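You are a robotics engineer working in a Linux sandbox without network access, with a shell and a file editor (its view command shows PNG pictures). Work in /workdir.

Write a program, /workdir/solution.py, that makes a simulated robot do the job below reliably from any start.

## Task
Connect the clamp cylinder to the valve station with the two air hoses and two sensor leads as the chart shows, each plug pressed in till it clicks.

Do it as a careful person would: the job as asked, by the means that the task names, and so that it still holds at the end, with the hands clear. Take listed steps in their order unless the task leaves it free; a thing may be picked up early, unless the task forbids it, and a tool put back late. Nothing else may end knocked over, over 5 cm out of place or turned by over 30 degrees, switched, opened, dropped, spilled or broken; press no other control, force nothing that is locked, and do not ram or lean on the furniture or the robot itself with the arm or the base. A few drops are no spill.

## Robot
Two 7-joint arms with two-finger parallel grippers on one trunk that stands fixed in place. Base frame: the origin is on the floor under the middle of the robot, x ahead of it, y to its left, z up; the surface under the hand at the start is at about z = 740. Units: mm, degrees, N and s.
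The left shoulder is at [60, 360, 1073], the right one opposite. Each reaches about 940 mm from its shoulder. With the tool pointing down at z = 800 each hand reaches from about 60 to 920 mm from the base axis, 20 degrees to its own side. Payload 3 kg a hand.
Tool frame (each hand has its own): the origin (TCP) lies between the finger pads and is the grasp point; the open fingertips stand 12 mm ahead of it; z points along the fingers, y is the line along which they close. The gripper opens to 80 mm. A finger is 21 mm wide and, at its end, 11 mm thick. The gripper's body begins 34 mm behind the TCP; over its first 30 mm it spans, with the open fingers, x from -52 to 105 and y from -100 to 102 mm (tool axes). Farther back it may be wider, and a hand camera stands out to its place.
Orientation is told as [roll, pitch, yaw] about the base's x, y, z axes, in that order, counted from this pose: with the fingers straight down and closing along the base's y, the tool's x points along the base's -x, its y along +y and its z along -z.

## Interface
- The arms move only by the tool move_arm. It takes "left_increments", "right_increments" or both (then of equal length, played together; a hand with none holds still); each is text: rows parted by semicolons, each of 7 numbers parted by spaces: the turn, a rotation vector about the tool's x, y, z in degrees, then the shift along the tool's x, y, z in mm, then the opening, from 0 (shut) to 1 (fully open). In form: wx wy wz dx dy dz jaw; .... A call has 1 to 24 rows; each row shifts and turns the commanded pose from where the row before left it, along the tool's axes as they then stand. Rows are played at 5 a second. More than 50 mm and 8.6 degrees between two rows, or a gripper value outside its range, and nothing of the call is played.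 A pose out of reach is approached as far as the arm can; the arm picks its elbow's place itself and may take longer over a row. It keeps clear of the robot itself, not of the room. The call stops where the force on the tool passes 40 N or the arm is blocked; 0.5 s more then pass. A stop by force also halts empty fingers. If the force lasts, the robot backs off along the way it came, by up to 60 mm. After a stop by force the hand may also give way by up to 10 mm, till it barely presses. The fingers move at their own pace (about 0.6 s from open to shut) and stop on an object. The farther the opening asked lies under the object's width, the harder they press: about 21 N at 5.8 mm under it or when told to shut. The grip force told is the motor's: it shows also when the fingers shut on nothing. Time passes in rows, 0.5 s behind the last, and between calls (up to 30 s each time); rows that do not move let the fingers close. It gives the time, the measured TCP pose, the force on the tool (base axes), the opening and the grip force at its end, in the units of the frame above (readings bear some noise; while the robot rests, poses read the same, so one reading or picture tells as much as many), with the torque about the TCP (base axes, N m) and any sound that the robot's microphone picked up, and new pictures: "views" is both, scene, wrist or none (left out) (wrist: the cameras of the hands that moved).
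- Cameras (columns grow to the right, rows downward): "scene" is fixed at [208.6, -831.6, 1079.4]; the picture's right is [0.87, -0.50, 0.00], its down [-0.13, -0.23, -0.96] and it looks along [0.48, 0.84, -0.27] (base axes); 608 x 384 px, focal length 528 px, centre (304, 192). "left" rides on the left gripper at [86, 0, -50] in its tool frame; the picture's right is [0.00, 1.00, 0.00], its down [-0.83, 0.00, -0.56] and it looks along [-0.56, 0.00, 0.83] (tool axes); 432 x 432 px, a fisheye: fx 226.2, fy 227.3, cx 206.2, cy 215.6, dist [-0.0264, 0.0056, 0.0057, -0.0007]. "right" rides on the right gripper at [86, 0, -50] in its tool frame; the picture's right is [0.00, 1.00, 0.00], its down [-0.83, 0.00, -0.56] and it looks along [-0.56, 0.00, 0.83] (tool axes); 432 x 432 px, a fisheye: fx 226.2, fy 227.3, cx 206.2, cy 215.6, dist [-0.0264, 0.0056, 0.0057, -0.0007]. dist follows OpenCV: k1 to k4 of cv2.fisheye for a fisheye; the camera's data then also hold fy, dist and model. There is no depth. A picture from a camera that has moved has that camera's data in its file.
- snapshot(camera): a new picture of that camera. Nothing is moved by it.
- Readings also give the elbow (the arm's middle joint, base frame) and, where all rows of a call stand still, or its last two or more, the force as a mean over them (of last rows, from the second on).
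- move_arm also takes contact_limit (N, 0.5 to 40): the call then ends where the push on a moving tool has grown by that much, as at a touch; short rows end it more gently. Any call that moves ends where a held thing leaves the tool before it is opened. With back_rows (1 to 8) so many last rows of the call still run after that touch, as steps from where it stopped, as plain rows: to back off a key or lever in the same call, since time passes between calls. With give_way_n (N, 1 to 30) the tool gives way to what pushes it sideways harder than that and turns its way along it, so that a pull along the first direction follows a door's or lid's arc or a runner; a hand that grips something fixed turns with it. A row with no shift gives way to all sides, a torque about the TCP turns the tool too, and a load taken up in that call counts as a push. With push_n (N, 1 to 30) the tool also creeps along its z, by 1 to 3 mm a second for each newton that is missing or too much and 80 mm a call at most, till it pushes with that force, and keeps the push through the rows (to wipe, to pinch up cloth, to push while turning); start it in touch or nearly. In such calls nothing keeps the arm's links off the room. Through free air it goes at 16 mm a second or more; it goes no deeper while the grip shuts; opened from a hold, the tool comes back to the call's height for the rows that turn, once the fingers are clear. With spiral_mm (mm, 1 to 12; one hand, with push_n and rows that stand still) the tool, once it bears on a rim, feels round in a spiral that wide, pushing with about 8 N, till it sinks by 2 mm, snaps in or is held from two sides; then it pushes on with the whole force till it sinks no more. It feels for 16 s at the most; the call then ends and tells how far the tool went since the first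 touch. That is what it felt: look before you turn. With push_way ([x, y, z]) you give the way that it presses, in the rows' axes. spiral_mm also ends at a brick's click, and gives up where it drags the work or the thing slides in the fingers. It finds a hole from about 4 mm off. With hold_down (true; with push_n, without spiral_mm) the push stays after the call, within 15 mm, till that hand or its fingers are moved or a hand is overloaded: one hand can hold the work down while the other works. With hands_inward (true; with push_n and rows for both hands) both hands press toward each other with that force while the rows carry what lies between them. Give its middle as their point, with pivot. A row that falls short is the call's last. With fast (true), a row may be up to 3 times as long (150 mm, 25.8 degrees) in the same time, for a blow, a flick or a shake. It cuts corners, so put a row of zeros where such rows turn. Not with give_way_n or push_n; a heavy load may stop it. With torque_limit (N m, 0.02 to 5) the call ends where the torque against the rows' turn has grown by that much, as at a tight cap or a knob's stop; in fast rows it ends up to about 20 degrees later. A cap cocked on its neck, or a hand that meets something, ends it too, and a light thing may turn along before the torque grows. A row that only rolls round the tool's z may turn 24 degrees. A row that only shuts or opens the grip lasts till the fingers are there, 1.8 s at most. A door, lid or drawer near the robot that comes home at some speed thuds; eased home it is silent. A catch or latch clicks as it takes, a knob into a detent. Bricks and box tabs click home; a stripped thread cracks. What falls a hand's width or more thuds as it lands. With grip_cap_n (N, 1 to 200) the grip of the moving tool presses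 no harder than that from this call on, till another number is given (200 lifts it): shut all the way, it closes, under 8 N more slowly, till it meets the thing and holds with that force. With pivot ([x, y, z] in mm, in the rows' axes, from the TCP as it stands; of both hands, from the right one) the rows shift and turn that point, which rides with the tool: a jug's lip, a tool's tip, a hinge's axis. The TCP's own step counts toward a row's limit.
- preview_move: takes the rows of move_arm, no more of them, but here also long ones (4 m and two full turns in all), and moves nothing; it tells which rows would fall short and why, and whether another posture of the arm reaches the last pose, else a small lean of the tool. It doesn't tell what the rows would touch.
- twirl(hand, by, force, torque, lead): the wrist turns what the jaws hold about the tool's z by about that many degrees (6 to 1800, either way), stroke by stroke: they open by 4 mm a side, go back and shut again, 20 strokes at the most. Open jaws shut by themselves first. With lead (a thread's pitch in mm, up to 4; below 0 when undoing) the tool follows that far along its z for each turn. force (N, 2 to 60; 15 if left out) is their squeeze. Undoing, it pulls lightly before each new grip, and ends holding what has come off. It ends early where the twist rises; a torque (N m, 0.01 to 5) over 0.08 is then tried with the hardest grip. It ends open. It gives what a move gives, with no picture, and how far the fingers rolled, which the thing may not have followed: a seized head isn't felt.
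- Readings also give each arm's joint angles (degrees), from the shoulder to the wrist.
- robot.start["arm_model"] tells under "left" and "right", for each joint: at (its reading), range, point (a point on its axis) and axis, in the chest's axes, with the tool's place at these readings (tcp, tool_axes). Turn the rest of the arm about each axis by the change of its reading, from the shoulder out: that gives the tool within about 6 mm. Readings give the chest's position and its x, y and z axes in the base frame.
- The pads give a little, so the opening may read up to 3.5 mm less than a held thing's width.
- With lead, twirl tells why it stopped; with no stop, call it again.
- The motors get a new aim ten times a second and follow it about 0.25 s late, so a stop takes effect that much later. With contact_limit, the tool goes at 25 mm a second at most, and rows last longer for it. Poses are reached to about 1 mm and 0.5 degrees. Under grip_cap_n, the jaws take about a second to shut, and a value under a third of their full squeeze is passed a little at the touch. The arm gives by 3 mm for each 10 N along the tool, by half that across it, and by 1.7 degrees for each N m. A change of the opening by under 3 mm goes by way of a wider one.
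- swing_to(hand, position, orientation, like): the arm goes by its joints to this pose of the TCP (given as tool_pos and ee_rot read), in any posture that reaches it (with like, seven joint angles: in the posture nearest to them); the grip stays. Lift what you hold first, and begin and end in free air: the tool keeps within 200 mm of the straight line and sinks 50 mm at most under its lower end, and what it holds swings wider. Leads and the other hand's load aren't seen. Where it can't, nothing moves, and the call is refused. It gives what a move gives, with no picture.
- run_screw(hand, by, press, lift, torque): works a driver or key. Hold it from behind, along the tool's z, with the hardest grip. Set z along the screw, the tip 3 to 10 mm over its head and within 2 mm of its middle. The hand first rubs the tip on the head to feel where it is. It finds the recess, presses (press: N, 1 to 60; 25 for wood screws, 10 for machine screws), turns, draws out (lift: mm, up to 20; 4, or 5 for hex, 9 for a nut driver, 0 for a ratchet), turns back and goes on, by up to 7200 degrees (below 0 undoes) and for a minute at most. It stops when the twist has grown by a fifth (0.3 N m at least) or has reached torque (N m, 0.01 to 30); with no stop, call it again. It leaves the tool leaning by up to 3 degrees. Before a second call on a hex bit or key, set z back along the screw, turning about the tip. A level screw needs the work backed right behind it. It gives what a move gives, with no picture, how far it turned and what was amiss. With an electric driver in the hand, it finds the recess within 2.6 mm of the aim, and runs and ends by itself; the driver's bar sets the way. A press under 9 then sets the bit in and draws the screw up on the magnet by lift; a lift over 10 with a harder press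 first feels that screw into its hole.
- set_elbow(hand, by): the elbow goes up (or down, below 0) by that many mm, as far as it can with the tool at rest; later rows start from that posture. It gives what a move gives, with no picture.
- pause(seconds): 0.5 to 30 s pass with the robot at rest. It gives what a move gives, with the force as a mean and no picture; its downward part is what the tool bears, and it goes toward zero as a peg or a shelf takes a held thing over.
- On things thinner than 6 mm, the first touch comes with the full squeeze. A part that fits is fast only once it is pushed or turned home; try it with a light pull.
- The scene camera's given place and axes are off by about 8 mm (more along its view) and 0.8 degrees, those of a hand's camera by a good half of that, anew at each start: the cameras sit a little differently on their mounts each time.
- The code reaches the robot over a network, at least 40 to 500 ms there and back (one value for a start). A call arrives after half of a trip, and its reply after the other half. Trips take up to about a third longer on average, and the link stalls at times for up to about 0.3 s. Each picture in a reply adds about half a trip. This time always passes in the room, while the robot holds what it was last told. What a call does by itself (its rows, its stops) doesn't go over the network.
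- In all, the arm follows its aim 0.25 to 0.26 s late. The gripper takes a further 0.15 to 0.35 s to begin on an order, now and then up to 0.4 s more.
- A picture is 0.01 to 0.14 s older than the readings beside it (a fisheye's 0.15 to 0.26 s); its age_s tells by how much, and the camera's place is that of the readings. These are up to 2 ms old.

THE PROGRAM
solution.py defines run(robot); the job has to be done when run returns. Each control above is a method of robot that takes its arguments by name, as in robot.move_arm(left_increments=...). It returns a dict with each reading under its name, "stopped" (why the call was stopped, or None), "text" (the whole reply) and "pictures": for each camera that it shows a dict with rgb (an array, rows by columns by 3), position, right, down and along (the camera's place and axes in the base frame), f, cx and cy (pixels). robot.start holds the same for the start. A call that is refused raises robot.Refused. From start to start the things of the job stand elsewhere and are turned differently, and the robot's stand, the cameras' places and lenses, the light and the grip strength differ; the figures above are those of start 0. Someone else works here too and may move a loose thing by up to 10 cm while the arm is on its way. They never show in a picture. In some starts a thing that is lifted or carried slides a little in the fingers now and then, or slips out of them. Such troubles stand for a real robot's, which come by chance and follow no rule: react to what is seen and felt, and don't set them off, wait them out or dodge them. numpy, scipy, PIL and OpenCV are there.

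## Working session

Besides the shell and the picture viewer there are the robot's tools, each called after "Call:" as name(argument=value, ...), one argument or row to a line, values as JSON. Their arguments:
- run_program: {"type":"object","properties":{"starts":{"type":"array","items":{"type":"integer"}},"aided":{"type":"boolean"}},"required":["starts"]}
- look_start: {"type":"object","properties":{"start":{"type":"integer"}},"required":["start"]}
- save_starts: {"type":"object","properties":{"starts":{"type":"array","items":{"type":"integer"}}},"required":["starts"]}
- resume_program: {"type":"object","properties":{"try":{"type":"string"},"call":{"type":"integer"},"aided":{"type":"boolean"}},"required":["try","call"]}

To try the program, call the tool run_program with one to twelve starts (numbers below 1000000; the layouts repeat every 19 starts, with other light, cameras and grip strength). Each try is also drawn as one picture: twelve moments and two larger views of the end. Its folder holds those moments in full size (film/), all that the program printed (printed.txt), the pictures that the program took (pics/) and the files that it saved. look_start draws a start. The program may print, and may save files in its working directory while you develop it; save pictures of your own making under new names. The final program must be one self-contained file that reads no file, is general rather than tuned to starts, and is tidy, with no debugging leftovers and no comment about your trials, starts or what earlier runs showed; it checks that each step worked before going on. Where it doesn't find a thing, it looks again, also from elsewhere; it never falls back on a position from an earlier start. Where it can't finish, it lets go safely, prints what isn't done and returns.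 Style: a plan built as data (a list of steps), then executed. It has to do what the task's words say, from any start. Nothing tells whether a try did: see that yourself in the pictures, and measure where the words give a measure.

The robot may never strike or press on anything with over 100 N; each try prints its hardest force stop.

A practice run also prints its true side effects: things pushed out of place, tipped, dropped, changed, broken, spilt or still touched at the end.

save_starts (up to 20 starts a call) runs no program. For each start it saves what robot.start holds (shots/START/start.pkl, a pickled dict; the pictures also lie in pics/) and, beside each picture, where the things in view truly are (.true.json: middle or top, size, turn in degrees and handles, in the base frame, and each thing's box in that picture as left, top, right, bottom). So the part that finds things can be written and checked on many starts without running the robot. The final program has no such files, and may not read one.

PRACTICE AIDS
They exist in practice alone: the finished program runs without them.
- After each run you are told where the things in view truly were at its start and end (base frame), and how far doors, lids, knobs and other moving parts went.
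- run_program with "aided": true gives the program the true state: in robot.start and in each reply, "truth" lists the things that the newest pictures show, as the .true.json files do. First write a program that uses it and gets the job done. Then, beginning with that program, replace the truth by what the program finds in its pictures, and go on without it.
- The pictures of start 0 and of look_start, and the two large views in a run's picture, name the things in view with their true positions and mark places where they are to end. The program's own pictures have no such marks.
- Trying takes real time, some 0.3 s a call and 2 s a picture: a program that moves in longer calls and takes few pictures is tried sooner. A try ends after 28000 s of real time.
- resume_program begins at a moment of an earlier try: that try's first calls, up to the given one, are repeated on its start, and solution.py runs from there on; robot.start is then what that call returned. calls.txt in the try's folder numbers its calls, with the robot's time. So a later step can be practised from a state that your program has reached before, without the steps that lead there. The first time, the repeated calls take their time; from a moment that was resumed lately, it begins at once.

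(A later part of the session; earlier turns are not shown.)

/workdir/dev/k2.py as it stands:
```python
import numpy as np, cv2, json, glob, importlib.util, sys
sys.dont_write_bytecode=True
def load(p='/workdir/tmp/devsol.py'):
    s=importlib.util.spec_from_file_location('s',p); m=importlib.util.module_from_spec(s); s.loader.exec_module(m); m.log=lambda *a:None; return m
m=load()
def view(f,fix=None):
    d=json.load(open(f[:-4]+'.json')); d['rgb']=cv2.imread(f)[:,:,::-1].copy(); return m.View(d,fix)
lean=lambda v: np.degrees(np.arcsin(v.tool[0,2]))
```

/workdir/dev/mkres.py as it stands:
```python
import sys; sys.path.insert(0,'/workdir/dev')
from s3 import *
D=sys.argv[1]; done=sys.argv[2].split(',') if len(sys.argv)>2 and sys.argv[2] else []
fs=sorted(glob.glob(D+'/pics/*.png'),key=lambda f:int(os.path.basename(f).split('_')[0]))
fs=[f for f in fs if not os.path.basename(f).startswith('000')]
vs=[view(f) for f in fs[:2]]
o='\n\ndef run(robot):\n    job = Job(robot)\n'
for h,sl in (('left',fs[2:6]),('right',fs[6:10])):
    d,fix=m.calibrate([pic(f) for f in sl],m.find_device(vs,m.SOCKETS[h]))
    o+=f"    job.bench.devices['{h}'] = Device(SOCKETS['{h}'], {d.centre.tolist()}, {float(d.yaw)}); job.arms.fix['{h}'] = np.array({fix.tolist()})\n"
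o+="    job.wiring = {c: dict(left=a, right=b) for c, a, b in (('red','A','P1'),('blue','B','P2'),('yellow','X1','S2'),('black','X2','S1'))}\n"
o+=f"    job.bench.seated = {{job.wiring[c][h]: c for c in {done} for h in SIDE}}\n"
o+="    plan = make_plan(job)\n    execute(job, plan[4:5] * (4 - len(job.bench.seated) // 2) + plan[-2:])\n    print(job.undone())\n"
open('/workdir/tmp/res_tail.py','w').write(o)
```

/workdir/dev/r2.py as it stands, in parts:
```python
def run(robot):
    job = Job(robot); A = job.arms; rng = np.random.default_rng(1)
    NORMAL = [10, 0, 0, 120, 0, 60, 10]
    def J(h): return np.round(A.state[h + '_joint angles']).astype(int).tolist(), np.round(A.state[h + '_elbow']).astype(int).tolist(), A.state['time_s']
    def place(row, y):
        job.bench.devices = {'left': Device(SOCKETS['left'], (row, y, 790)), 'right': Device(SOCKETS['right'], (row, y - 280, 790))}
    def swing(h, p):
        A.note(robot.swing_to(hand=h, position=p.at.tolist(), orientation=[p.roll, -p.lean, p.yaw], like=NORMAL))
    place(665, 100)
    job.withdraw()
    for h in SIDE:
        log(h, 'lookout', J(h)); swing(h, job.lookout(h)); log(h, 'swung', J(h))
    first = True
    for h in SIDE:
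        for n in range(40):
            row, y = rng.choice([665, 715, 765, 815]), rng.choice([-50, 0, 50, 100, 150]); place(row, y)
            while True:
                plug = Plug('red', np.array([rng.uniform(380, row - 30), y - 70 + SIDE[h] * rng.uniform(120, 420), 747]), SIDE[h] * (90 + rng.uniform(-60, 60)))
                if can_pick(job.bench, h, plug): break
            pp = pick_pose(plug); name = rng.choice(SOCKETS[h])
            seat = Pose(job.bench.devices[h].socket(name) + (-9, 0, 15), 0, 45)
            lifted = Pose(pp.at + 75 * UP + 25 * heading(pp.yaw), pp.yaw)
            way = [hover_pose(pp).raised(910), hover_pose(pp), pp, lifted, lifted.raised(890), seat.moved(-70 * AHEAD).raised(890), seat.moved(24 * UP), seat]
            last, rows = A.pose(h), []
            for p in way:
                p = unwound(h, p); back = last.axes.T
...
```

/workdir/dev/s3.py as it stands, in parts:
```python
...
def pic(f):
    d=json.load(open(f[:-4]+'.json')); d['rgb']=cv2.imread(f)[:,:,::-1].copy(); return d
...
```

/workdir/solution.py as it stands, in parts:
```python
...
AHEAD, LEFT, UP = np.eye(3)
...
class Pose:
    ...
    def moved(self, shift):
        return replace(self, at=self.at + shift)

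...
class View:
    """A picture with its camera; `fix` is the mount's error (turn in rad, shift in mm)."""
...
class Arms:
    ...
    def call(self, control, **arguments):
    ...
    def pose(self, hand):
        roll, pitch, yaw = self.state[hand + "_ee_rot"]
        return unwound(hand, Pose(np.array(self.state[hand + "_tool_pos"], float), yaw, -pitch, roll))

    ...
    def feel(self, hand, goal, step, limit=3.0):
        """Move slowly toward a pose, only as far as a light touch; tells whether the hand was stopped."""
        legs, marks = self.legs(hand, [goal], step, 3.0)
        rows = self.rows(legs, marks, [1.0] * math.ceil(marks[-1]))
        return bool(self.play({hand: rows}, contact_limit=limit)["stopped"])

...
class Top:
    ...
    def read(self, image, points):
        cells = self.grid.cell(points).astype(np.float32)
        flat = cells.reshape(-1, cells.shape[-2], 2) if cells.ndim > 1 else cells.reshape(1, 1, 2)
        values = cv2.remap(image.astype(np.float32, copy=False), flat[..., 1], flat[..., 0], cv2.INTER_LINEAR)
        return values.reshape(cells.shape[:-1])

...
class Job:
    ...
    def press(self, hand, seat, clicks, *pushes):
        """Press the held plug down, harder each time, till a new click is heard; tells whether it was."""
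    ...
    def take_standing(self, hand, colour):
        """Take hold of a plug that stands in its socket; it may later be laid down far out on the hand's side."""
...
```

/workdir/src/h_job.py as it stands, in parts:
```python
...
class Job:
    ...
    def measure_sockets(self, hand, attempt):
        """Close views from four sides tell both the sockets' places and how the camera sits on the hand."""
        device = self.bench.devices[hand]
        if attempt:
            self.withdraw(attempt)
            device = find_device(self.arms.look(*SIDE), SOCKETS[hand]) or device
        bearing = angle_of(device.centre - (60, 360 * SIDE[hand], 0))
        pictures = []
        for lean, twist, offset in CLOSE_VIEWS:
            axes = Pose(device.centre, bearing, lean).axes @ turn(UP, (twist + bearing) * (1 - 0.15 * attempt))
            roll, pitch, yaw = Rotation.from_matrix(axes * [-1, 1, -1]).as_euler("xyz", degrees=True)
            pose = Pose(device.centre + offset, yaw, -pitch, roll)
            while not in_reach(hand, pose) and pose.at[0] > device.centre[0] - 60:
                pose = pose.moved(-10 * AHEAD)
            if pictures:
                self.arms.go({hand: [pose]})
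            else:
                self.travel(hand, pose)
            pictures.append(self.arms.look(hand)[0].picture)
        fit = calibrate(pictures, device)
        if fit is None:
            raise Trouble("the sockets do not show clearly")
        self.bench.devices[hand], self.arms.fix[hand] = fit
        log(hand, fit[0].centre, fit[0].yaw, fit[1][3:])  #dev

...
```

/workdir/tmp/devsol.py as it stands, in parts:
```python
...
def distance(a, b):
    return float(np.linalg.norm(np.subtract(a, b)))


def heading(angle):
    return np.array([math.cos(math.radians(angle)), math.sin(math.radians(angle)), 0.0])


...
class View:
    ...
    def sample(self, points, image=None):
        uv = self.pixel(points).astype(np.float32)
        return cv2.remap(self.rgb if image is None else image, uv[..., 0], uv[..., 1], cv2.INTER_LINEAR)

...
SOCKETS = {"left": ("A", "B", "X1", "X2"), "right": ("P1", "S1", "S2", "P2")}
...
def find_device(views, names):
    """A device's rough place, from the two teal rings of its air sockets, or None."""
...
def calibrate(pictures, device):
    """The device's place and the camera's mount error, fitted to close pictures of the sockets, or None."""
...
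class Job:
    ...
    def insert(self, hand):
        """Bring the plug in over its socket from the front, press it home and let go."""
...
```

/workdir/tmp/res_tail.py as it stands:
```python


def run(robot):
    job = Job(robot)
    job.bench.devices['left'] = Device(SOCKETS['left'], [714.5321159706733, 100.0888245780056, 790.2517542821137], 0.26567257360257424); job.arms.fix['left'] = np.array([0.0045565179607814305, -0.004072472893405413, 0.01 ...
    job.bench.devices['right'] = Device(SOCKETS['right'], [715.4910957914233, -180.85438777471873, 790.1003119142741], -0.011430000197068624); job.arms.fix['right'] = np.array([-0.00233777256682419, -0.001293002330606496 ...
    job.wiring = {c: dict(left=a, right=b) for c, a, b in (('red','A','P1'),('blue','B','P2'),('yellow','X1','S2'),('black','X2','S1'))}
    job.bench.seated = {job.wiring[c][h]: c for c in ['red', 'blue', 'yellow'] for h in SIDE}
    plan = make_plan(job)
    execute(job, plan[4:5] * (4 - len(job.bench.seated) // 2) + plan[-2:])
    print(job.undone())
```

Call:
run_program(
  starts=[135,137,138,139,140,141,142,143,144,145,146,147],
)

```text
start 135: the program ran to its end; ended at 694 s after 297 calls; force stops 0; side effects: none; picture: runs/032_start135/film.png
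truly, at the start (base frame, mm): air hose middle [547.0, -61.0, 745.0]; hose plug middle [577.0, 198.0, 747.0], turned 8.0 degrees; hose plug middle [478.0, -311.0, 747.0], turned -26.0 degrees; air hose middle [466.0, -44.0, 746.0]; hose plug middle [423.0, 259.0, 747.0], turned 1.0 degrees; hose plug middle [595.0, -320.0, 747.0], turned -142.0 degrees; sensor lead middle [558.0, -77.0, 743.0]; sensor plug middle [507.0, 174.0, 747.0], turned -177.0 degrees; sensor plug middle [617.0, -324.0, 747.0], turned 30.0 degrees; sensor lead middle [481.0, 33.0, 743.0]; sensor plug middle [491.0, 243.0, 747.0], turned -6.0 degrees; sensor plug middle [469.0, -176.0, 747.0], turned 136.0 degrees; connection chart middle [850.0, -80.0, 873.0], turned -94.0 degrees
truly, at the end (base frame, mm): air hose middle [670.0, 35.0, 923.0]; hose plug middle [665.0, 175.0, 801.0], turned 1.0 degrees; hose plug middle [665.0, -105.0, 801.0], turned -180.0 degrees; air hose middle [672.0, -66.0, 935.0]; hose plug middle [665.0, 125.0, 801.0], turned 12.0 degrees; hose plug middle [665.0, -255.0, 801.0], turned 162.0 degrees; sensor lead middle [677.0, -55.0, 851.0]; sensor plug middle [664.0, 75.0, 803.0], turned 23.0 degrees; sensor plug middle [665.0, -206.0, 803.0], turned 165.0 degrees; sensor lead middle [671.0, -55.0, 905.0]; sensor plug middle [665.0, 25.0, 803.0], turned -3.0 degrees; sensor plug middle [665.0, -155.0, 803.0], turned -175.0 degrees; connection chart middle [850.0, -80.0, 873.0], turned -94.0 degrees
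All eight plugs have clicked in.

start 137: the program ran to its end; ended at 702 s after 297 calls; force stops 0; side effects: none; picture: runs/032_start137/film.png
truly, at the start (base frame, mm): air hose middle [701.0, 27.0, 743.0]; hose plug middle [709.0, 289.0, 747.0], turned -17.0 degrees; hose plug middle [692.0, -235.0, 747.0], turned -19.0 degrees; air hose middle [578.0, -52.0, 743.0]; hose plug middle [567.0, 259.0, 747.0], turned 3.0 degrees; hose plug middle [589.0, -364.0, 747.0], turned -1.0 degrees; sensor lead middle [626.0, -167.0, 743.0]; sensor plug middle [659.0, 91.0, 747.0], turned -19.0 degrees; sensor plug middle [594.0, -426.0, 747.0], turned -18.0 degrees; sensor lead middle [537.0, -20.0, 743.0]; sensor plug middle [558.0, 189.0, 747.0], turned 0.0 degrees; sensor plug middle [516.0, -229.0, 747.0], turned -1.0 degrees; connection chart middle [950.0, -50.0, 873.0], turned -97.0 degrees
truly, at the end (base frame, mm): air hose middle [785.0, -15.0, 921.0]; hose plug middle [765.0, 125.0, 801.0], turned 0.0 degrees; hose plug middle [765.0, -155.0, 801.0], turned 179.0 degrees; air hose middle [770.0, -116.0, 936.0]; hose plug middle [765.0, 75.0, 802.0], turned -5.0 degrees; hose plug middle [765.0, -305.0, 801.0], turned -179.0 degrees; sensor lead middle [790.0, -104.0, 873.0]; sensor plug middle [765.0, 25.0, 803.0], turned 21.0 degrees; sensor plug middle [765.0, -255.0, 802.0], turned 157.0 degrees; sensor lead middle [781.0, -103.0, 903.0]; sensor plug middle [766.0, -25.0, 803.0], turned -1.0 degrees; sensor plug middle [764.0, -205.0, 803.0], turned -176.0 degrees
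All eight plugs have clicked in.

start 138: the program ran to its end; ended at 648 s after 281 calls; force stops 0; side effects: none; picture: runs/032_start138/film.png
truly, at the start (base frame, mm): air hose middle [573.0, 31.0, 743.0]; hose plug middle [569.0, 291.0, 747.0], turned -12.0 degrees; hose plug middle [582.0, -229.0, 747.0], turned -14.0 degrees; air hose middle [564.0, -20.0, 745.0]; hose plug middle [604.0, 289.0, 747.0], turned 172.0 degrees; hose plug middle [536.0, -331.0, 747.0], turned -4.0 degrees; sensor lead middle [604.0, -101.0, 743.0]; sensor plug middle [619.0, 159.0, 747.0], turned -14.0 degrees; sensor plug middle [589.0, -361.0, 747.0], turned -14.0 degrees; sensor lead middle [545.0, 22.0, 743.0]; sensor plug middle [549.0, 232.0, 747.0], turned -2.0 degrees; sensor plug middle [536.0, -188.0, 747.0], turned 178.0 degrees
truly, at the end (base frame, mm): air hose middle [779.0, -16.0, 923.0]; hose plug middle [765.0, 125.0, 801.0], turned -17.0 degrees; hose plug middle [765.0, -155.0, 801.0], turned -165.0 degrees; air hose middle [783.0, -116.0, 935.0]; hose plug middle [765.0, 74.0, 801.0], turned -21.0 degrees; hose plug middle [765.0, -305.0, 801.0], turned -157.0 degrees; sensor lead middle [775.0, -106.0, 845.0]; sensor plug middle [765.0, 25.0, 803.0], turned -1.0 degrees; sensor plug middle [765.0, -255.0, 803.0], turned -179.0 degrees; sensor lead middle [777.0, -105.0, 905.0]; sensor plug middle [764.0, -25.0, 803.0], turned 5.0 degrees; sensor plug middle [765.0, -205.0, 803.0], turned 180.0 degrees
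All eight plugs have clicked in.

start 139: the program ran to its end; ended at 671 s after 296 calls; force stops 0; side effects: none; picture: runs/032_start139/film.png
truly, at the start (base frame, mm): air hose middle [617.0, -99.0, 747.0]; hose plug middle [537.0, 151.0, 747.0], turned 16.0 degrees; hose plug middle [699.0, -348.0, 747.0], turned -159.0 degrees; air hose middle [648.0, -127.0, 743.0]; hose plug middle [640.0, 185.0, 747.0], turned -2.0 degrees; hose plug middle [653.0, -439.0, 747.0], turned -3.0 degrees; sensor lead middle [560.0, -10.0, 744.0]; sensor plug middle [598.0, 247.0, 747.0], turned -7.0 degrees; sensor plug middle [513.0, -267.0, 747.0], turned 178.0 degrees; sensor lead middle [528.0, -156.0, 743.0]; sensor plug middle [517.0, 53.0, 747.0], turned 179.0 degrees; sensor plug middle [565.0, -363.0, 747.0], turned 9.0 degrees
truly, at the end (base frame, mm): air hose middle [771.0, -66.0, 922.0]; hose plug middle [765.0, 75.0, 802.0], turned 87.0 degrees; hose plug middle [765.0, -205.0, 801.0], turned 93.0 degrees; air hose middle [771.0, -165.0, 935.0]; hose plug middle [765.0, 25.0, 802.0], turned 2.0 degrees; hose plug middle [765.0, -355.0, 801.0], turned -177.0 degrees; sensor lead middle [773.0, -160.0, 923.0]; sensor plug middle [765.0, -25.0, 803.0], turned 22.0 degrees; sensor plug middle [765.0, -305.0, 803.0], turned 155.0 degrees; sensor lead middle [771.0, -165.0, 909.0]; sensor plug middle [766.0, -75.0, 804.0], turned -25.0 degrees; sensor plug middle [765.0, -255.0, 803.0], turned -160.0 degrees
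All eight plugs have clicked in.

start 140: the program ran to its end; ended at 654 s after 313 calls; force stops 0; side effects: none; picture: runs/032_start140/film.png
truly, at the start (base frame, mm): air hose middle [679.0, 41.0, 744.0]; hose plug middle [626.0, 296.0, 747.0], turned 6.0 degrees; hose plug middle [770.0, -203.0, 753.0], turned -156.0 degrees; air hose middle [704.0, 38.0, 746.0]; hose plug middle [673.0, 347.0, 747.0], turned 6.0 degrees; hose plug middle [693.0, -272.0, 747.0], turned 172.0 degrees; sensor lead middle [567.0, 76.0, 743.0]; sensor plug middle [588.0, 336.0, 747.0], turned -16.0 degrees; sensor plug middle [546.0, -183.0, 747.0], turned -16.0 degrees; sensor lead middle [625.0, 38.0, 743.0]; sensor plug middle [617.0, 248.0, 747.0], turned 0.0 degrees; sensor plug middle [634.0, -172.0, 747.0], turned 0.0 degrees
truly, at the end (base frame, mm): air hose middle [817.0, 85.0, 923.0]; hose plug middle [815.0, 225.0, 801.0], turned -2.0 degrees; hose plug middle [815.0, -55.0, 801.0], turned 175.0 degrees; air hose middle [820.0, -15.0, 936.0]; hose plug middle [815.0, 175.0, 802.0], turned 2.0 degrees; hose plug middle [815.0, -205.0, 801.0], turned 178.0 degrees; sensor lead middle [826.0, -6.0, 849.0]; sensor plug middle [815.0, 125.0, 803.0], turned 0.0 degrees; sensor plug middle [815.0, -155.0, 803.0], turned 180.0 degrees; sensor lead middle [820.0, -5.0, 905.0]; sensor plug middle [815.0, 75.0, 803.0], turned -2.0 degrees; sensor plug middle [814.0, -105.0, 803.0], turned -179.0 degrees
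find the valve station and the cylinder: the valve station and the cylinder are not both in view
measure the cylinder's sockets: the sockets do not show clearly
All eight plugs have clicked in.

start 141: the program ran to its end; ended at 748 s after 378 calls; force stops 0; side effects: none; picture: runs/032_start141/film.png
truly, at the start (base frame, mm): air hose middle [585.0, 75.0, 745.0]; hose plug middle [585.0, 336.0, 747.0], turned 179.0 degrees; hose plug middle [578.0, -186.0, 747.0], turned -9.0 degrees; air hose middle [577.0, 94.0, 743.0]; hose plug middle [648.0, 397.0, 747.0], turned -18.0 degrees; hose plug middle [520.0, -212.0, 747.0], turned -180.0 degrees; sensor lead middle [507.0, 135.0, 743.0]; sensor plug middle [515.0, 396.0, 747.0], turned -13.0 degrees; sensor plug middle [498.0, -125.0, 747.0], turned -13.0 degrees; sensor lead middle [438.0, 0.0, 743.0]; sensor plug middle [480.0, 207.0, 747.0], turned -14.0 degrees; sensor plug middle [395.0, -206.0, 747.0], turned -14.0 degrees
truly, at the end (base frame, mm): air hose middle [679.0, 85.0, 922.0]; hose plug middle [665.0, 225.0, 801.0], turned -9.0 degrees; hose plug middle [665.0, -55.0, 801.0], turned -174.0 degrees; air hose middle [685.0, -15.0, 934.0]; hose plug middle [665.0, 175.0, 801.0], turned -1.0 degrees; hose plug middle [665.0, -205.0, 801.0], turned -180.0 degrees; sensor lead middle [678.0, -6.0, 845.0]; sensor plug middle [665.0, 125.0, 803.0], turned -2.0 degrees; sensor plug middle [665.0, -155.0, 803.0], turned -177.0 degrees; sensor lead middle [679.0, -8.0, 906.0]; sensor plug middle [666.0, 75.0, 804.0], turned 10.0 degrees; sensor plug middle [665.0, -105.0, 803.0], turned -180.0 degrees
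connect line 1: stopped in row 4 (left hand): the held thing left the tool
connect line 1: the right hand did not get hold
connect line 2: the right hand did not get hold
All eight plugs have clicked in.

start 142: the program ran to its end; ended at 709 s after 279 calls; force stops 0; side effects: none; picture: runs/032_start142/film.png
truly, at the start (base frame, mm): air hose middle [689.0, -163.0, 743.0]; hose plug middle [705.0, 99.0, 747.0], turned -18.0 degrees; hose plug middle [674.0, -425.0, 747.0], turned -21.0 degrees; air hose middle [665.0, -79.0, 743.0]; hose plug middle [707.0, 230.0, 747.0], turned -16.0 degrees; hose plug middle [623.0, -388.0, 747.0], turned -18.0 degrees; sensor lead middle [539.0, -164.0, 743.0]; sensor plug middle [572.0, 94.0, 747.0], turned -19.0 degrees; sensor plug middle [506.0, -423.0, 747.0], turned -18.0 degrees; sensor lead middle [507.0, -112.0, 743.0]; sensor plug middle [507.0, 98.0, 747.0], turned -3.0 degrees; sensor plug middle [507.0, -323.0, 747.0], turned -2.0 degrees
truly, at the end (base frame, mm): air hose middle [773.0, -115.0, 923.0]; hose plug middle [765.0, 25.0, 801.0], turned 0.0 degrees; hose plug middle [765.0, -255.0, 801.0], turned -178.0 degrees; air hose middle [777.0, -215.0, 935.0]; hose plug middle [765.0, -25.0, 801.0], turned 0.0 degrees; hose plug middle [765.0, -405.0, 801.0], turned -179.0 degrees; sensor lead middle [775.0, -209.0, 922.0]; sensor plug middle [765.0, -75.0, 803.0], turned -1.0 degrees; sensor plug middle [765.0, -355.0, 803.0], turned -179.0 degrees; sensor lead middle [769.0, -215.0, 908.0]; sensor plug middle [765.0, -125.0, 803.0], turned -1.0 degrees; sensor plug middle [765.0, -305.0, 803.0], turned -180.0 degrees
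All eight plugs have clicked in.

start 143: the program ran to its end; ended at 548 s after 262 calls; force stops 0; side effects: none; picture: runs/032_start143/film.png
truly, at the start (base frame, mm): air hose middle [568.0, 17.0, 743.0]; hose plug middle [500.0, 268.0, 747.0], turned 3.0 degrees; hose plug middle [638.0, -235.0, 747.0], turned -49.0 degrees; air hose middle [545.0, 26.0, 745.0]; hose plug middle [607.0, 327.0, 747.0], turned -176.0 degrees; hose plug middle [499.0, -277.0, 747.0], turned -171.0 degrees; sensor lead middle [495.0, 77.0, 743.0]; sensor plug middle [437.0, 330.0, 747.0], turned 2.0 degrees; sensor plug middle [554.0, -177.0, 747.0], turned -14.0 degrees; sensor lead middle [422.0, 77.0, 743.0]; sensor plug middle [395.0, 286.0, 747.0], turned 5.0 degrees; sensor plug middle [449.0, -132.0, 747.0], turned 5.0 degrees
truly, at the end (base frame, mm): air hose middle [722.0, 34.0, 923.0]; hose plug middle [715.0, 175.0, 801.0], turned 2.0 degrees; hose plug middle [715.0, -105.0, 801.0], turned 180.0 degrees; air hose middle [724.0, -65.0, 935.0]; hose plug middle [715.0, 125.0, 801.0], turned 1.0 degrees; hose plug middle [714.0, -255.0, 801.0], turned 177.0 degrees; sensor lead middle [724.0, -55.0, 852.0]; sensor plug middle [715.0, 75.0, 803.0], turned 20.0 degrees; sensor plug middle [714.0, -205.0, 803.0], turned 155.0 degrees; sensor lead middle [722.0, -56.0, 905.0]; sensor plug middle [715.0, 25.0, 803.0], turned 0.0 degrees; sensor plug middle [714.0, -156.0, 803.0], turned -179.0 degrees
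All eight plugs have clicked in.

start 144: the program ran to its end; ended at 828 s after 355 calls; force stops 0; side effects: none; picture: runs/032_start144/film.png
truly, at the start (base frame, mm): air hose middle [698.0, -173.0, 744.0]; hose plug middle [684.0, 89.0, 747.0], turned -175.0 degrees; hose plug middle [710.0, -434.0, 747.0], turned 5.0 degrees; air hose middle [551.0, -75.0, 744.0]; hose plug middle [582.0, 235.0, 747.0], turned 0.0 degrees; hose plug middle [517.0, -385.0, 747.0], turned 180.0 degrees; sensor lead middle [551.0, -81.0, 744.0]; sensor plug middle [502.0, 175.0, 747.0], turned 13.0 degrees; sensor plug middle [601.0, -337.0, 747.0], turned 13.0 degrees; sensor lead middle [534.0, -31.0, 743.0]; sensor plug middle [569.0, 176.0, 747.0], turned -3.0 degrees; sensor plug middle [505.0, -236.0, 747.0], turned -171.0 degrees
truly, at the end (base frame, mm): air hose middle [776.0, -65.0, 923.0]; hose plug middle [765.0, 75.0, 801.0], turned -46.0 degrees; hose plug middle [765.0, -205.0, 801.0], turned -135.0 degrees; air hose middle [767.0, -165.0, 936.0]; hose plug middle [765.0, 25.0, 802.0], turned 0.0 degrees; hose plug middle [765.0, -355.0, 801.0], turned 180.0 degrees; sensor lead middle [780.0, -159.0, 922.0]; sensor plug middle [765.0, -25.0, 803.0], turned 10.0 degrees; sensor plug middle [766.0, -305.0, 803.0], turned -179.0 degrees; sensor lead middle [770.0, -165.0, 909.0]; sensor plug middle [765.0, -75.0, 804.0], turned -13.0 degrees; sensor plug middle [763.0, -255.0, 804.0], turned -176.0 degrees
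connect line 1: stopped in row 9 (right hand): the held thing left the tool
connect line 4: stopped in row 1 (left hand): the held thing left the tool
All eight plugs have clicked in.

start 145: the program ran to its end; ended at 821 s after 407 calls; force stops 0; side effects: none; picture: runs/032_start145/film.png
truly, at the start (base frame, mm): air hose middle [686.0, -15.0, 743.0]; hose plug middle [696.0, 247.0, 747.0], turned -8.0 degrees; hose plug middle [671.0, -276.0, 747.0], turned -13.0 degrees; air hose middle [701.0, 106.0, 748.0]; hose plug middle [755.0, 413.0, 747.0], turned 175.0 degrees; hose plug middle [656.0, -202.0, 748.0], turned -7.0 degrees; sensor lead middle [516.0, 67.0, 743.0]; sensor plug middle [537.0, 327.0, 747.0], turned -16.0 degrees; sensor plug middle [495.0, -193.0, 747.0], turned -16.0 degrees; sensor lead middle [546.0, -18.0, 743.0]; sensor plug middle [556.0, 192.0, 747.0], turned -6.0 degrees; sensor plug middle [536.0, -229.0, 747.0], turned -5.0 degrees; connection chart middle [951.0, -5.0, 873.0], turned -83.0 degrees
truly, at the end (base frame, mm): air hose middle [784.0, 85.0, 921.0]; hose plug middle [765.0, 225.0, 801.0], turned 0.0 degrees; hose plug middle [765.0, -55.0, 801.0], turned -179.0 degrees; air hose middle [763.0, -14.0, 936.0]; hose plug middle [765.0, 175.0, 801.0], turned 179.0 degrees; hose plug middle [766.0, -205.0, 801.0], turned -1.0 degrees; sensor lead middle [789.0, -2.0, 860.0]; sensor plug middle [765.0, 125.0, 803.0], turned 0.0 degrees; sensor plug middle [765.0, -155.0, 803.0], turned -178.0 degrees; sensor lead middle [780.0, -3.0, 903.0]; sensor plug middle [765.0, 75.0, 803.0], turned 20.0 degrees; sensor plug middle [765.0, -105.0, 803.0], turned -175.0 degrees
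connect line 1: the plug has slipped from the right hand
connect line 3: stopped in row 8 (left hand): the held thing left the tool
All eight plugs have clicked in.

start 146: the program ran to its end; ended at 623 s after 298 calls; force stops 0; side effects: none; picture: runs/032_start146/film.png
truly, at the start (base frame, mm): air hose middle [634.0, 66.0, 745.0]; hose plug middle [647.0, 328.0, 747.0], turned -37.0 degrees; hose plug middle [611.0, -195.0, 747.0], turned -4.0 degrees; air hose middle [505.0, 8.0, 744.0]; hose plug middle [506.0, 319.0, 747.0], turned -15.0 degrees; hose plug middle [492.0, -304.0, 747.0], turned -110.0 degrees; sensor lead middle [640.0, -131.0, 743.0]; sensor plug middle [611.0, 127.0, 747.0], turned -2.0 degrees; sensor plug middle [660.0, -391.0, 747.0], turned -10.0 degrees; sensor lead middle [472.0, 7.0, 743.0]; sensor plug middle [543.0, 202.0, 747.0], turned 148.0 degrees; sensor plug middle [429.0, -198.0, 747.0], turned -13.0 degrees
truly, at the end (base frame, mm): air hose middle [734.0, 34.0, 921.0]; hose plug middle [715.0, 175.0, 801.0], turned 3.0 degrees; hose plug middle [715.0, -105.0, 801.0], turned 176.0 degrees; air hose middle [717.0, -65.0, 935.0]; hose plug middle [715.0, 125.0, 801.0], turned -1.0 degrees; hose plug middle [715.0, -255.0, 801.0], turned -178.0 degrees; sensor lead middle [743.0, -52.0, 887.0]; sensor plug middle [715.0, 75.0, 803.0], turned -23.0 degrees; sensor plug middle [715.0, -205.0, 803.0], turned -155.0 degrees; sensor lead middle [730.0, -51.0, 905.0]; sensor plug middle [715.0, 25.0, 803.0], turned -23.0 degrees; sensor plug middle [715.0, -154.0, 803.0], turned -153.0 degrees
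All eight plugs have clicked in.

start 147: the program ran to its end; ended at 568 s after 263 calls; force stops 0; side effects: none; picture: runs/032_start147/film.png
truly, at the start (base frame, mm): air hose middle [581.0, 11.0, 743.0]; hose plug middle [582.0, 273.0, 747.0], turned -15.0 degrees; hose plug middle [580.0, -251.0, 747.0], turned -18.0 degrees; air hose middle [503.0, -18.0, 744.0]; hose plug middle [529.0, 293.0, 747.0], turned -23.0 degrees; hose plug middle [479.0, -328.0, 747.0], turned 3.0 degrees; sensor lead middle [477.0, 11.0, 743.0]; sensor plug middle [459.0, 271.0, 747.0], turned -9.0 degrees; sensor plug middle [506.0, -247.0, 747.0], turned -3.0 degrees; sensor lead middle [421.0, -92.0, 743.0]; sensor plug middle [404.0, 117.0, 747.0], turned 2.0 degrees; sensor plug middle [439.0, -302.0, 747.0], turned 2.0 degrees; connection chart middle [886.0, -36.0, 873.0], turned -86.0 degrees
truly, at the end (base frame, mm): air hose middle [682.0, -15.0, 922.0]; hose plug middle [665.0, 125.0, 803.0], turned 0.0 degrees; hose plug middle [665.0, -155.0, 801.0], turned 180.0 degrees; air hose middle [667.0, -115.0, 935.0]; hose plug middle [665.0, 75.0, 801.0], turned -1.0 degrees; hose plug middle [665.0, -305.0, 801.0], turned -178.0 degrees; sensor lead middle [676.0, -108.0, 846.0]; sensor plug middle [665.0, 25.0, 803.0], turned 0.0 degrees; sensor plug middle [665.0, -255.0, 803.0], turned -176.0 degrees; sensor lead middle [680.0, -107.0, 905.0]; sensor plug middle [665.0, -25.0, 803.0], turned -1.0 degrees; sensor plug middle [665.0, -205.0, 803.0], turned -180.0 degrees
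All eight plugs have clicked in.
```

```bash
cd /workdir && cat src/*.py dev/tail.py > tmp/devsol.py && cat > dev/s8.py <<'E'
import sys; sys.path.insert(0,'/workdir/dev')
from s3 import *
def files(D):
    fs=sorted(glob.glob(D+'/pics/*.png'),key=lambda f:int(os.path.basename(f).split('_')[0]))
    return [f for f in fs if not os.path.basename(f).startswith('000')]
rows=[]
for D in ('/workdir/runs/032_start147','/workdir/runs/031_start128'):
    fs=files(D); vs=[view(f) for f in fs[:2]]
    d,fix=m.calibrate([pic(f) for f in fs[2:6]],m.find_device(vs,m.SOCKETS['left']))
    f=[f for f in fs if f.endswith('left.png')][-1]; v=view(f,fix); print(f,v.centre.round(),d.centre.round(1))
    up,ac=np.mgrid[50:-20:-0.2,100:-100:-0.2]
    P=d.centre+up[...,None]*m.UP+ac[...,None]*m.heading(d.yaw+90)-7*m.AHEAD
    im=np.ascontiguousarray(v.sample(P)[:,:,::-1])
    rows.append(im)
cv2.imwrite('/workdir/tmp/s8.png',np.vstack(rows))
D='/workdir/runs/032_start140'; fs=files(D); print([os.path.basename(f) for f in fs[:22]])
ims=[cv2.resize(cv2.imread(f),(324,324)) for f in fs[:4]+fs[8:12]]
cv2.imwrite('/workdir/tmp/s9.png',np.vstack([np.hstack(ims[:4]),np.hstack(ims[4:])]))
E
python3 dev/s8.py; ls runs/032_start147; cat runs/032_start147/printed.txt | tail -3
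```

```text
/workdir/runs/032_start147/pics/301_left.png [407.  44. 996.] [665.2  50.4 790.4]
/workdir/runs/031_start128/pics/300_left.png [ 402.   51. 1003.] [664.4  49.8 790.5]
['003_left.png', '004_right.png', '016_left.png', '017_right.png', '021_left.png', '025_left.png', '029_left.png', '032_left.png', '037_right.png', '041_right.png', '045_right.png', '048_right.png', '060_left.png', '062_right.png', '066_right.png', '070_right.png', '074_right.png', '077_right.png', '081_right.png', '085_left.png', '086_right.png', '090_left.png']
calls.txt
film
film.png
pics
printed.txt
solution.py
All eight plugs have clicked in.
```

View /workdir/tmp/s8.png

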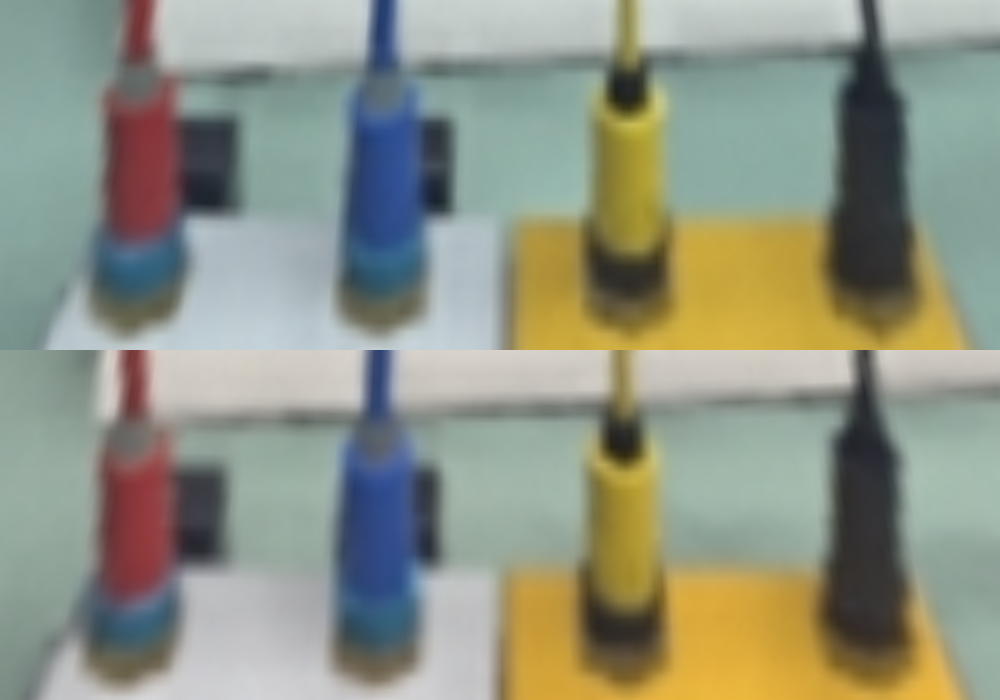

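View /workdir/tmp/s9.png

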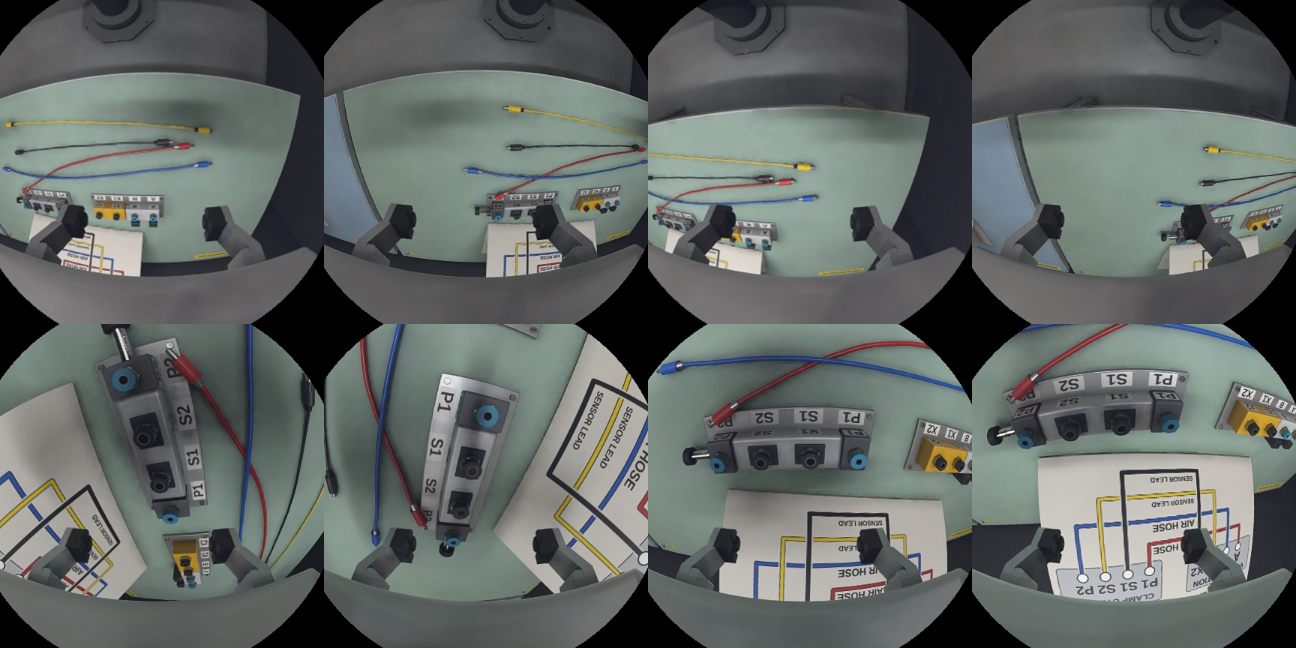

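```bash
cd /workdir && cat > dev/s10.py <<'E'
import sys; sys.path.insert(0,'/workdir/dev')
from s3 import *
D='/workdir/runs/032_start140/pics/'
for a,b in (('003_left.png','004_right.png'),('016_left.png','017_right.png'),('060_left.png','062_right.png')):
    vs=[view(D+a),view(D+b)]
    for h in m.SIDE:
        d=m.find_device(vs,m.SOCKETS[h]); print(a,h,d and (d.centre.round(1),d.yaw))
d=m.find_device([view(D+'016_left.png'),view(D+'017_right.png')],m.SOCKETS['right'])
P=[pic(D+'%03d_right.png'%k) for k in (37,41,45,48)]
print('far guess',m.calibrate(P,d))
for sel in (P,P[2:],P[2:3]):
    d2=m.find_device([m.View(p) for p in sel],m.SOCKETS['right']); print(d2.centre,d2.yaw); r=m.calibrate(P,d2); print(r and (r[0].centre,r[0].yaw,r[1].round(3)))
E
python3 dev/s10.py; tail -3 runs/032_start147/calls.txt
python3 dev/mkres.py runs/032_start147 red,blue,yellow,black && python3 - <<'E'
s=open('/workdir/tmp/res_tail.py').read()
s=s[:s.index('    plan = make_plan')]+'''    A = job.arms
    for colour in ('red',):
        grip, seat = job.take_standing('left', colour)
        base = A.pose('left')
        for limit in (4, 8):
            A.feel('left', A.pose('left').moved(6 * UP), 0.7, limit)
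            r = A.call('pause', seconds=1.0)
            print('pull', limit, np.round(A.pose('left').at - base.at, 1), r['left_force'], 'jolted', A.jolted, 'clicks', A.clicks)
        A.feel('left', base, 0.7, 30)
        job.press('left', seat, A.clicks, {"push_n": 14}, {"push_n": 22})
        print('pressed', np.round(A.pose('left').at - base.at, 1), 'jolted', A.jolted, 'clicks', A.clicks)
        base = A.pose('left')
        for limit in (4, 8, 14, 22):
            A.feel('left', A.pose('left').moved(6 * UP), 0.7, limit)
            r = A.call('pause', seconds=1.0)
            print('pull', limit, np.round(A.pose('left').at - base.at, 1), r['left_force'], 'jolted', A.jolted, 'clicks', A.clicks)
'''
open('/workdir/tmp/res_tail.py','w').write(s)
E
cat src/*.py dev/tail.py tmp/res_tail.py > solution.py && python3 -m py_compile solution.py; rm -rf __pycache__
```

```text
003_left.png left (array([803.5, 140.5, 790. ]), 0)
003_left.png right None
016_left.png left (array([802. , 146.5, 790. ]), 0)
016_left.png right (array([ 793., -119.,  790.]), 0)
060_left.png left (array([797.5, 130. , 790. ]), 0)
060_left.png right (array([ 799., -125.,  790.]), 0)
far guess None
[ 811.  -132.5  790. ] 0
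(array([ 814.33957713, -130.85048188,  789.66280627]), np.float64(-0.00636804202520337), array([ 1.000e-03, -3.000e-03, -5.000e-03,  2.763e+00,  3.770e+00,
       -4.022e+00]))
[ 809.5 -134.   790. ] 0
(array([ 814.33957121, -130.85049891,  789.6626822 ]), np.float64(-0.0064294386446911034), array([ 1.000e-03, -3.000e-03, -5.000e-03,  2.763e+00,  3.770e+00,
       -4.022e+00]))
[ 809.5 -135.5  790. ] 0
(array([ 814.33960117, -130.85051863,  789.66270662]), np.float64(-0.006440396248591922), array([ 1.000e-03, -3.000e-03, -5.000e-03,  2.763e+00,  3.770e+00,
       -4.022e+00]))
261 566.6 s pause
262 566.8 s snapshot
263 568.3 s move_arm
```

Call:
resume_program(
  try="032_start147",
  call=263,
)

```text
start 147: the program ran to its end; ended at 603 s after 22 calls; force stops 0; side effects: cl red line a is still touched; picture: runs/033_start147/film.png
truly, at the start (base frame, mm): air hose middle [581.0, 11.0, 743.0]; hose plug middle [582.0, 273.0, 747.0], turned -15.0 degrees; hose plug middle [580.0, -251.0, 747.0], turned -18.0 degrees; air hose middle [503.0, -18.0, 744.0]; hose plug middle [529.0, 293.0, 747.0], turned -23.0 degrees; hose plug middle [479.0, -328.0, 747.0], turned 3.0 degrees; sensor lead middle [477.0, 11.0, 743.0]; sensor plug middle [459.0, 271.0, 747.0], turned -9.0 degrees; sensor plug middle [506.0, -247.0, 747.0], turned -3.0 degrees; sensor lead middle [421.0, -92.0, 743.0]; sensor plug middle [404.0, 117.0, 747.0], turned 2.0 degrees; sensor plug middle [439.0, -302.0, 747.0], turned 2.0 degrees; connection chart middle [886.0, -36.0, 873.0], turned -86.0 degrees
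truly, at the end (base frame, mm): air hose middle [675.0, -16.0, 927.0]; hose plug middle [665.0, 125.0, 810.0], turned 1.0 degrees; hose plug middle [665.0, -155.0, 801.0], turned 177.0 degrees; air hose middle [664.0, -115.0, 935.0]; hose plug middle [665.0, 75.0, 801.0], turned -1.0 degrees; hose plug middle [665.0, -305.0, 801.0], turned 179.0 degrees; sensor lead middle [660.0, -127.0, 835.0]; sensor plug middle [665.0, 25.0, 803.0], turned 1.0 degrees; sensor plug middle [665.0, -255.0, 803.0], turned -178.0 degrees; sensor lead middle [671.0, -116.0, 907.0]; sensor plug middle [665.0, -25.0, 803.0], turned -1.0 degrees; sensor plug middle [665.0, -205.0, 803.0], turned 178.0 degrees; connection chart middle [886.0, -36.0, 873.0], turned -86.0 degrees
pull 4 [0.  0.1 0. ] [0.5, -0.9, 0.1] jolted False clicks 0
pull 8 [0.  0.2 0. ] [0.0, -0.5, 0.1] jolted False clicks 0
pressed [-0.1  0.5 -0.3] jolted False clicks 0
pull 4 [0.1 0.  0.1] [0.4, -0.4, 3.5] jolted False clicks 0
pull 8 [0.1 0.  0.1] [0.2, -1.2, 4.4] jolted False clicks 0
pull 14 [ 0.4 -0.3  0.9] [-2.0, -1.1, -9.2] jolted False clicks 0
pull 22 [ 0.3 -0.1  9.4] [2.5, 0.6, 3.2] jolted True clicks 0
```

```bash
cd /workdir && python3 - <<'E'
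p='src/h_job.py'; s=open(p).read()
a='''        fit = calibrate(pictures, device)
'''
b='''        nearer_guess = find_device([View(picture) for picture in pictures], device.names) or device
        fit = calibrate(pictures, device) or calibrate(pictures, nearer_guess)
'''
assert s.count(a)==1
open(p,'w').write(s.replace(a,b))
E
cat src/*.py dev/tail.py > tmp/devsol.py
cat > dev/s11.py <<'E'
import sys,time; sys.path.insert(0,'/workdir/dev')
from s3 import *
def chk(D):
    fs=sorted(glob.glob(D+'/pics/*.png'),key=lambda f:int(os.path.basename(f).split('_')[0]))
    fs=[f for f in fs if not os.path.basename(f).startswith('000')]
    close=[f for f in fs[:16] if json.load(open(f[:-4]+'.json'))['position'][2]<960]
    out=[]
    for h in m.SIDE:
        P=[pic(f) for f in close if f.endswith(h+'.png')][:4]
        t=time.time(); d=m.find_device([m.View(p) for p in P],m.SOCKETS[h]); t=time.time()-t
        r=d and m.calibrate(P,d)
        out.append((h[0],None if not r else (r[0].centre[:2].round().astype(int).tolist(),round(m.distance(d.centre,r[0].centre))),round(t,1)))
    return os.path.basename(D)[9:],out
if __name__=='__main__':
    with Pool(2) as p:
        for r in p.imap(chk,sorted(glob.glob('/workdir/runs/03[12]_start*'))): print(*r)
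E
OMP_NUM_THREADS=1 python3 dev/s11.py; dev/build.sh final && cp solution.py tmp/final_v4.py && diff tmp/final_v3.py solution.py; awk 'length>120' solution.py | wc -l
```

```text
117 [('l', ([715, 100], 3), 0.8), ('r', ([716, -181], 3), 0.7)]
125 [('l', ([765, 0], 5), 0.6), ('r', ([765, -281], 5), 0.6)]
126 [('l', ([765, 150], 5), 0.6), ('r', ([766, -130], 2), 0.6)]
127 [('l', ([716, 100], 6), 0.7), ('r', ([715, -181], 4), 0.6)]
128 [('l', ([664, 50], 10), 0.7), ('r', ([665, -229], 2), 0.7)]
129 [('l', ([765, 50], 3), 0.6), ('r', ([766, -231], 2), 0.7)]
130 [('l', ([715, 99], 6), 0.7), ('r', ([715, -180], 2), 0.7)]
131 [('l', ([765, 100], 5), 0.7), ('r', ([765, -181], 3), 0.6)]
132 [('l', ([665, 100], 4), 0.7), ('r', ([665, -181], 3), 0.7)]
133 [('l', ([765, 0], 10), 0.8), ('r', ([765, -281], 4), 0.8)]
134 [('l', ([765, 100], 7), 0.7), ('r', ([766, -180], 7), 0.6)]
136 [('l', ([715, 99], 7), 0.5), ('r', ([715, -179], 4), 0.6)]
135 [('l', ([665, 100], 12), 0.6), ('r', ([665, -181], 2), 0.6)]
137 [('l', ([765, 50], 4), 0.7), ('r', ([764, -230], 3), 0.7)]
138 [('l', ([765, 49], 3), 0.6), ('r', ([765, -230], 2), 0.6)]
139 [('l', ([766, 0], 7), 0.6), ('r', ([765, -280], 3), 0.6)]
140 [('l', ([816, 150], 10), 0.6), ('r', ([814, -131], 4), 0.6)]
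141 [('l', ([665, 150], 3), 0.7), ('r', ([665, -129], 3), 0.7)]
142 [('l', ([764, -50], 12), 0.7), ('r', ([765, -330], 2), 0.7)]
143 [('l', ([715, 100], 5), 0.7), ('r', ([714, -180], 3), 0.7)]
144 [('l', ([766, 0], 1), 0.7), ('r', ([764, -281], 3), 0.6)]
145 [('l', ([766, 150], 5), 0.6), ('r', ([764, -130], 5), 0.7)]
146 [('l', ([715, 100], 5), 0.5), ('r', ([715, -180], 3), 0.5)]
147 [('l', ([665, 50], 7), 0.7), ('r', ([664, -230], 1), 0.6)]
1403 solution.py
996c996,997
<         fit = calibrate(pictures, device)
---
>         nearer_guess = find_device([View(picture) for picture in pictures], device.names) or device
>         fit = calibrate(pictures, device) or calibrate(pictures, nearer_guess)
0
```

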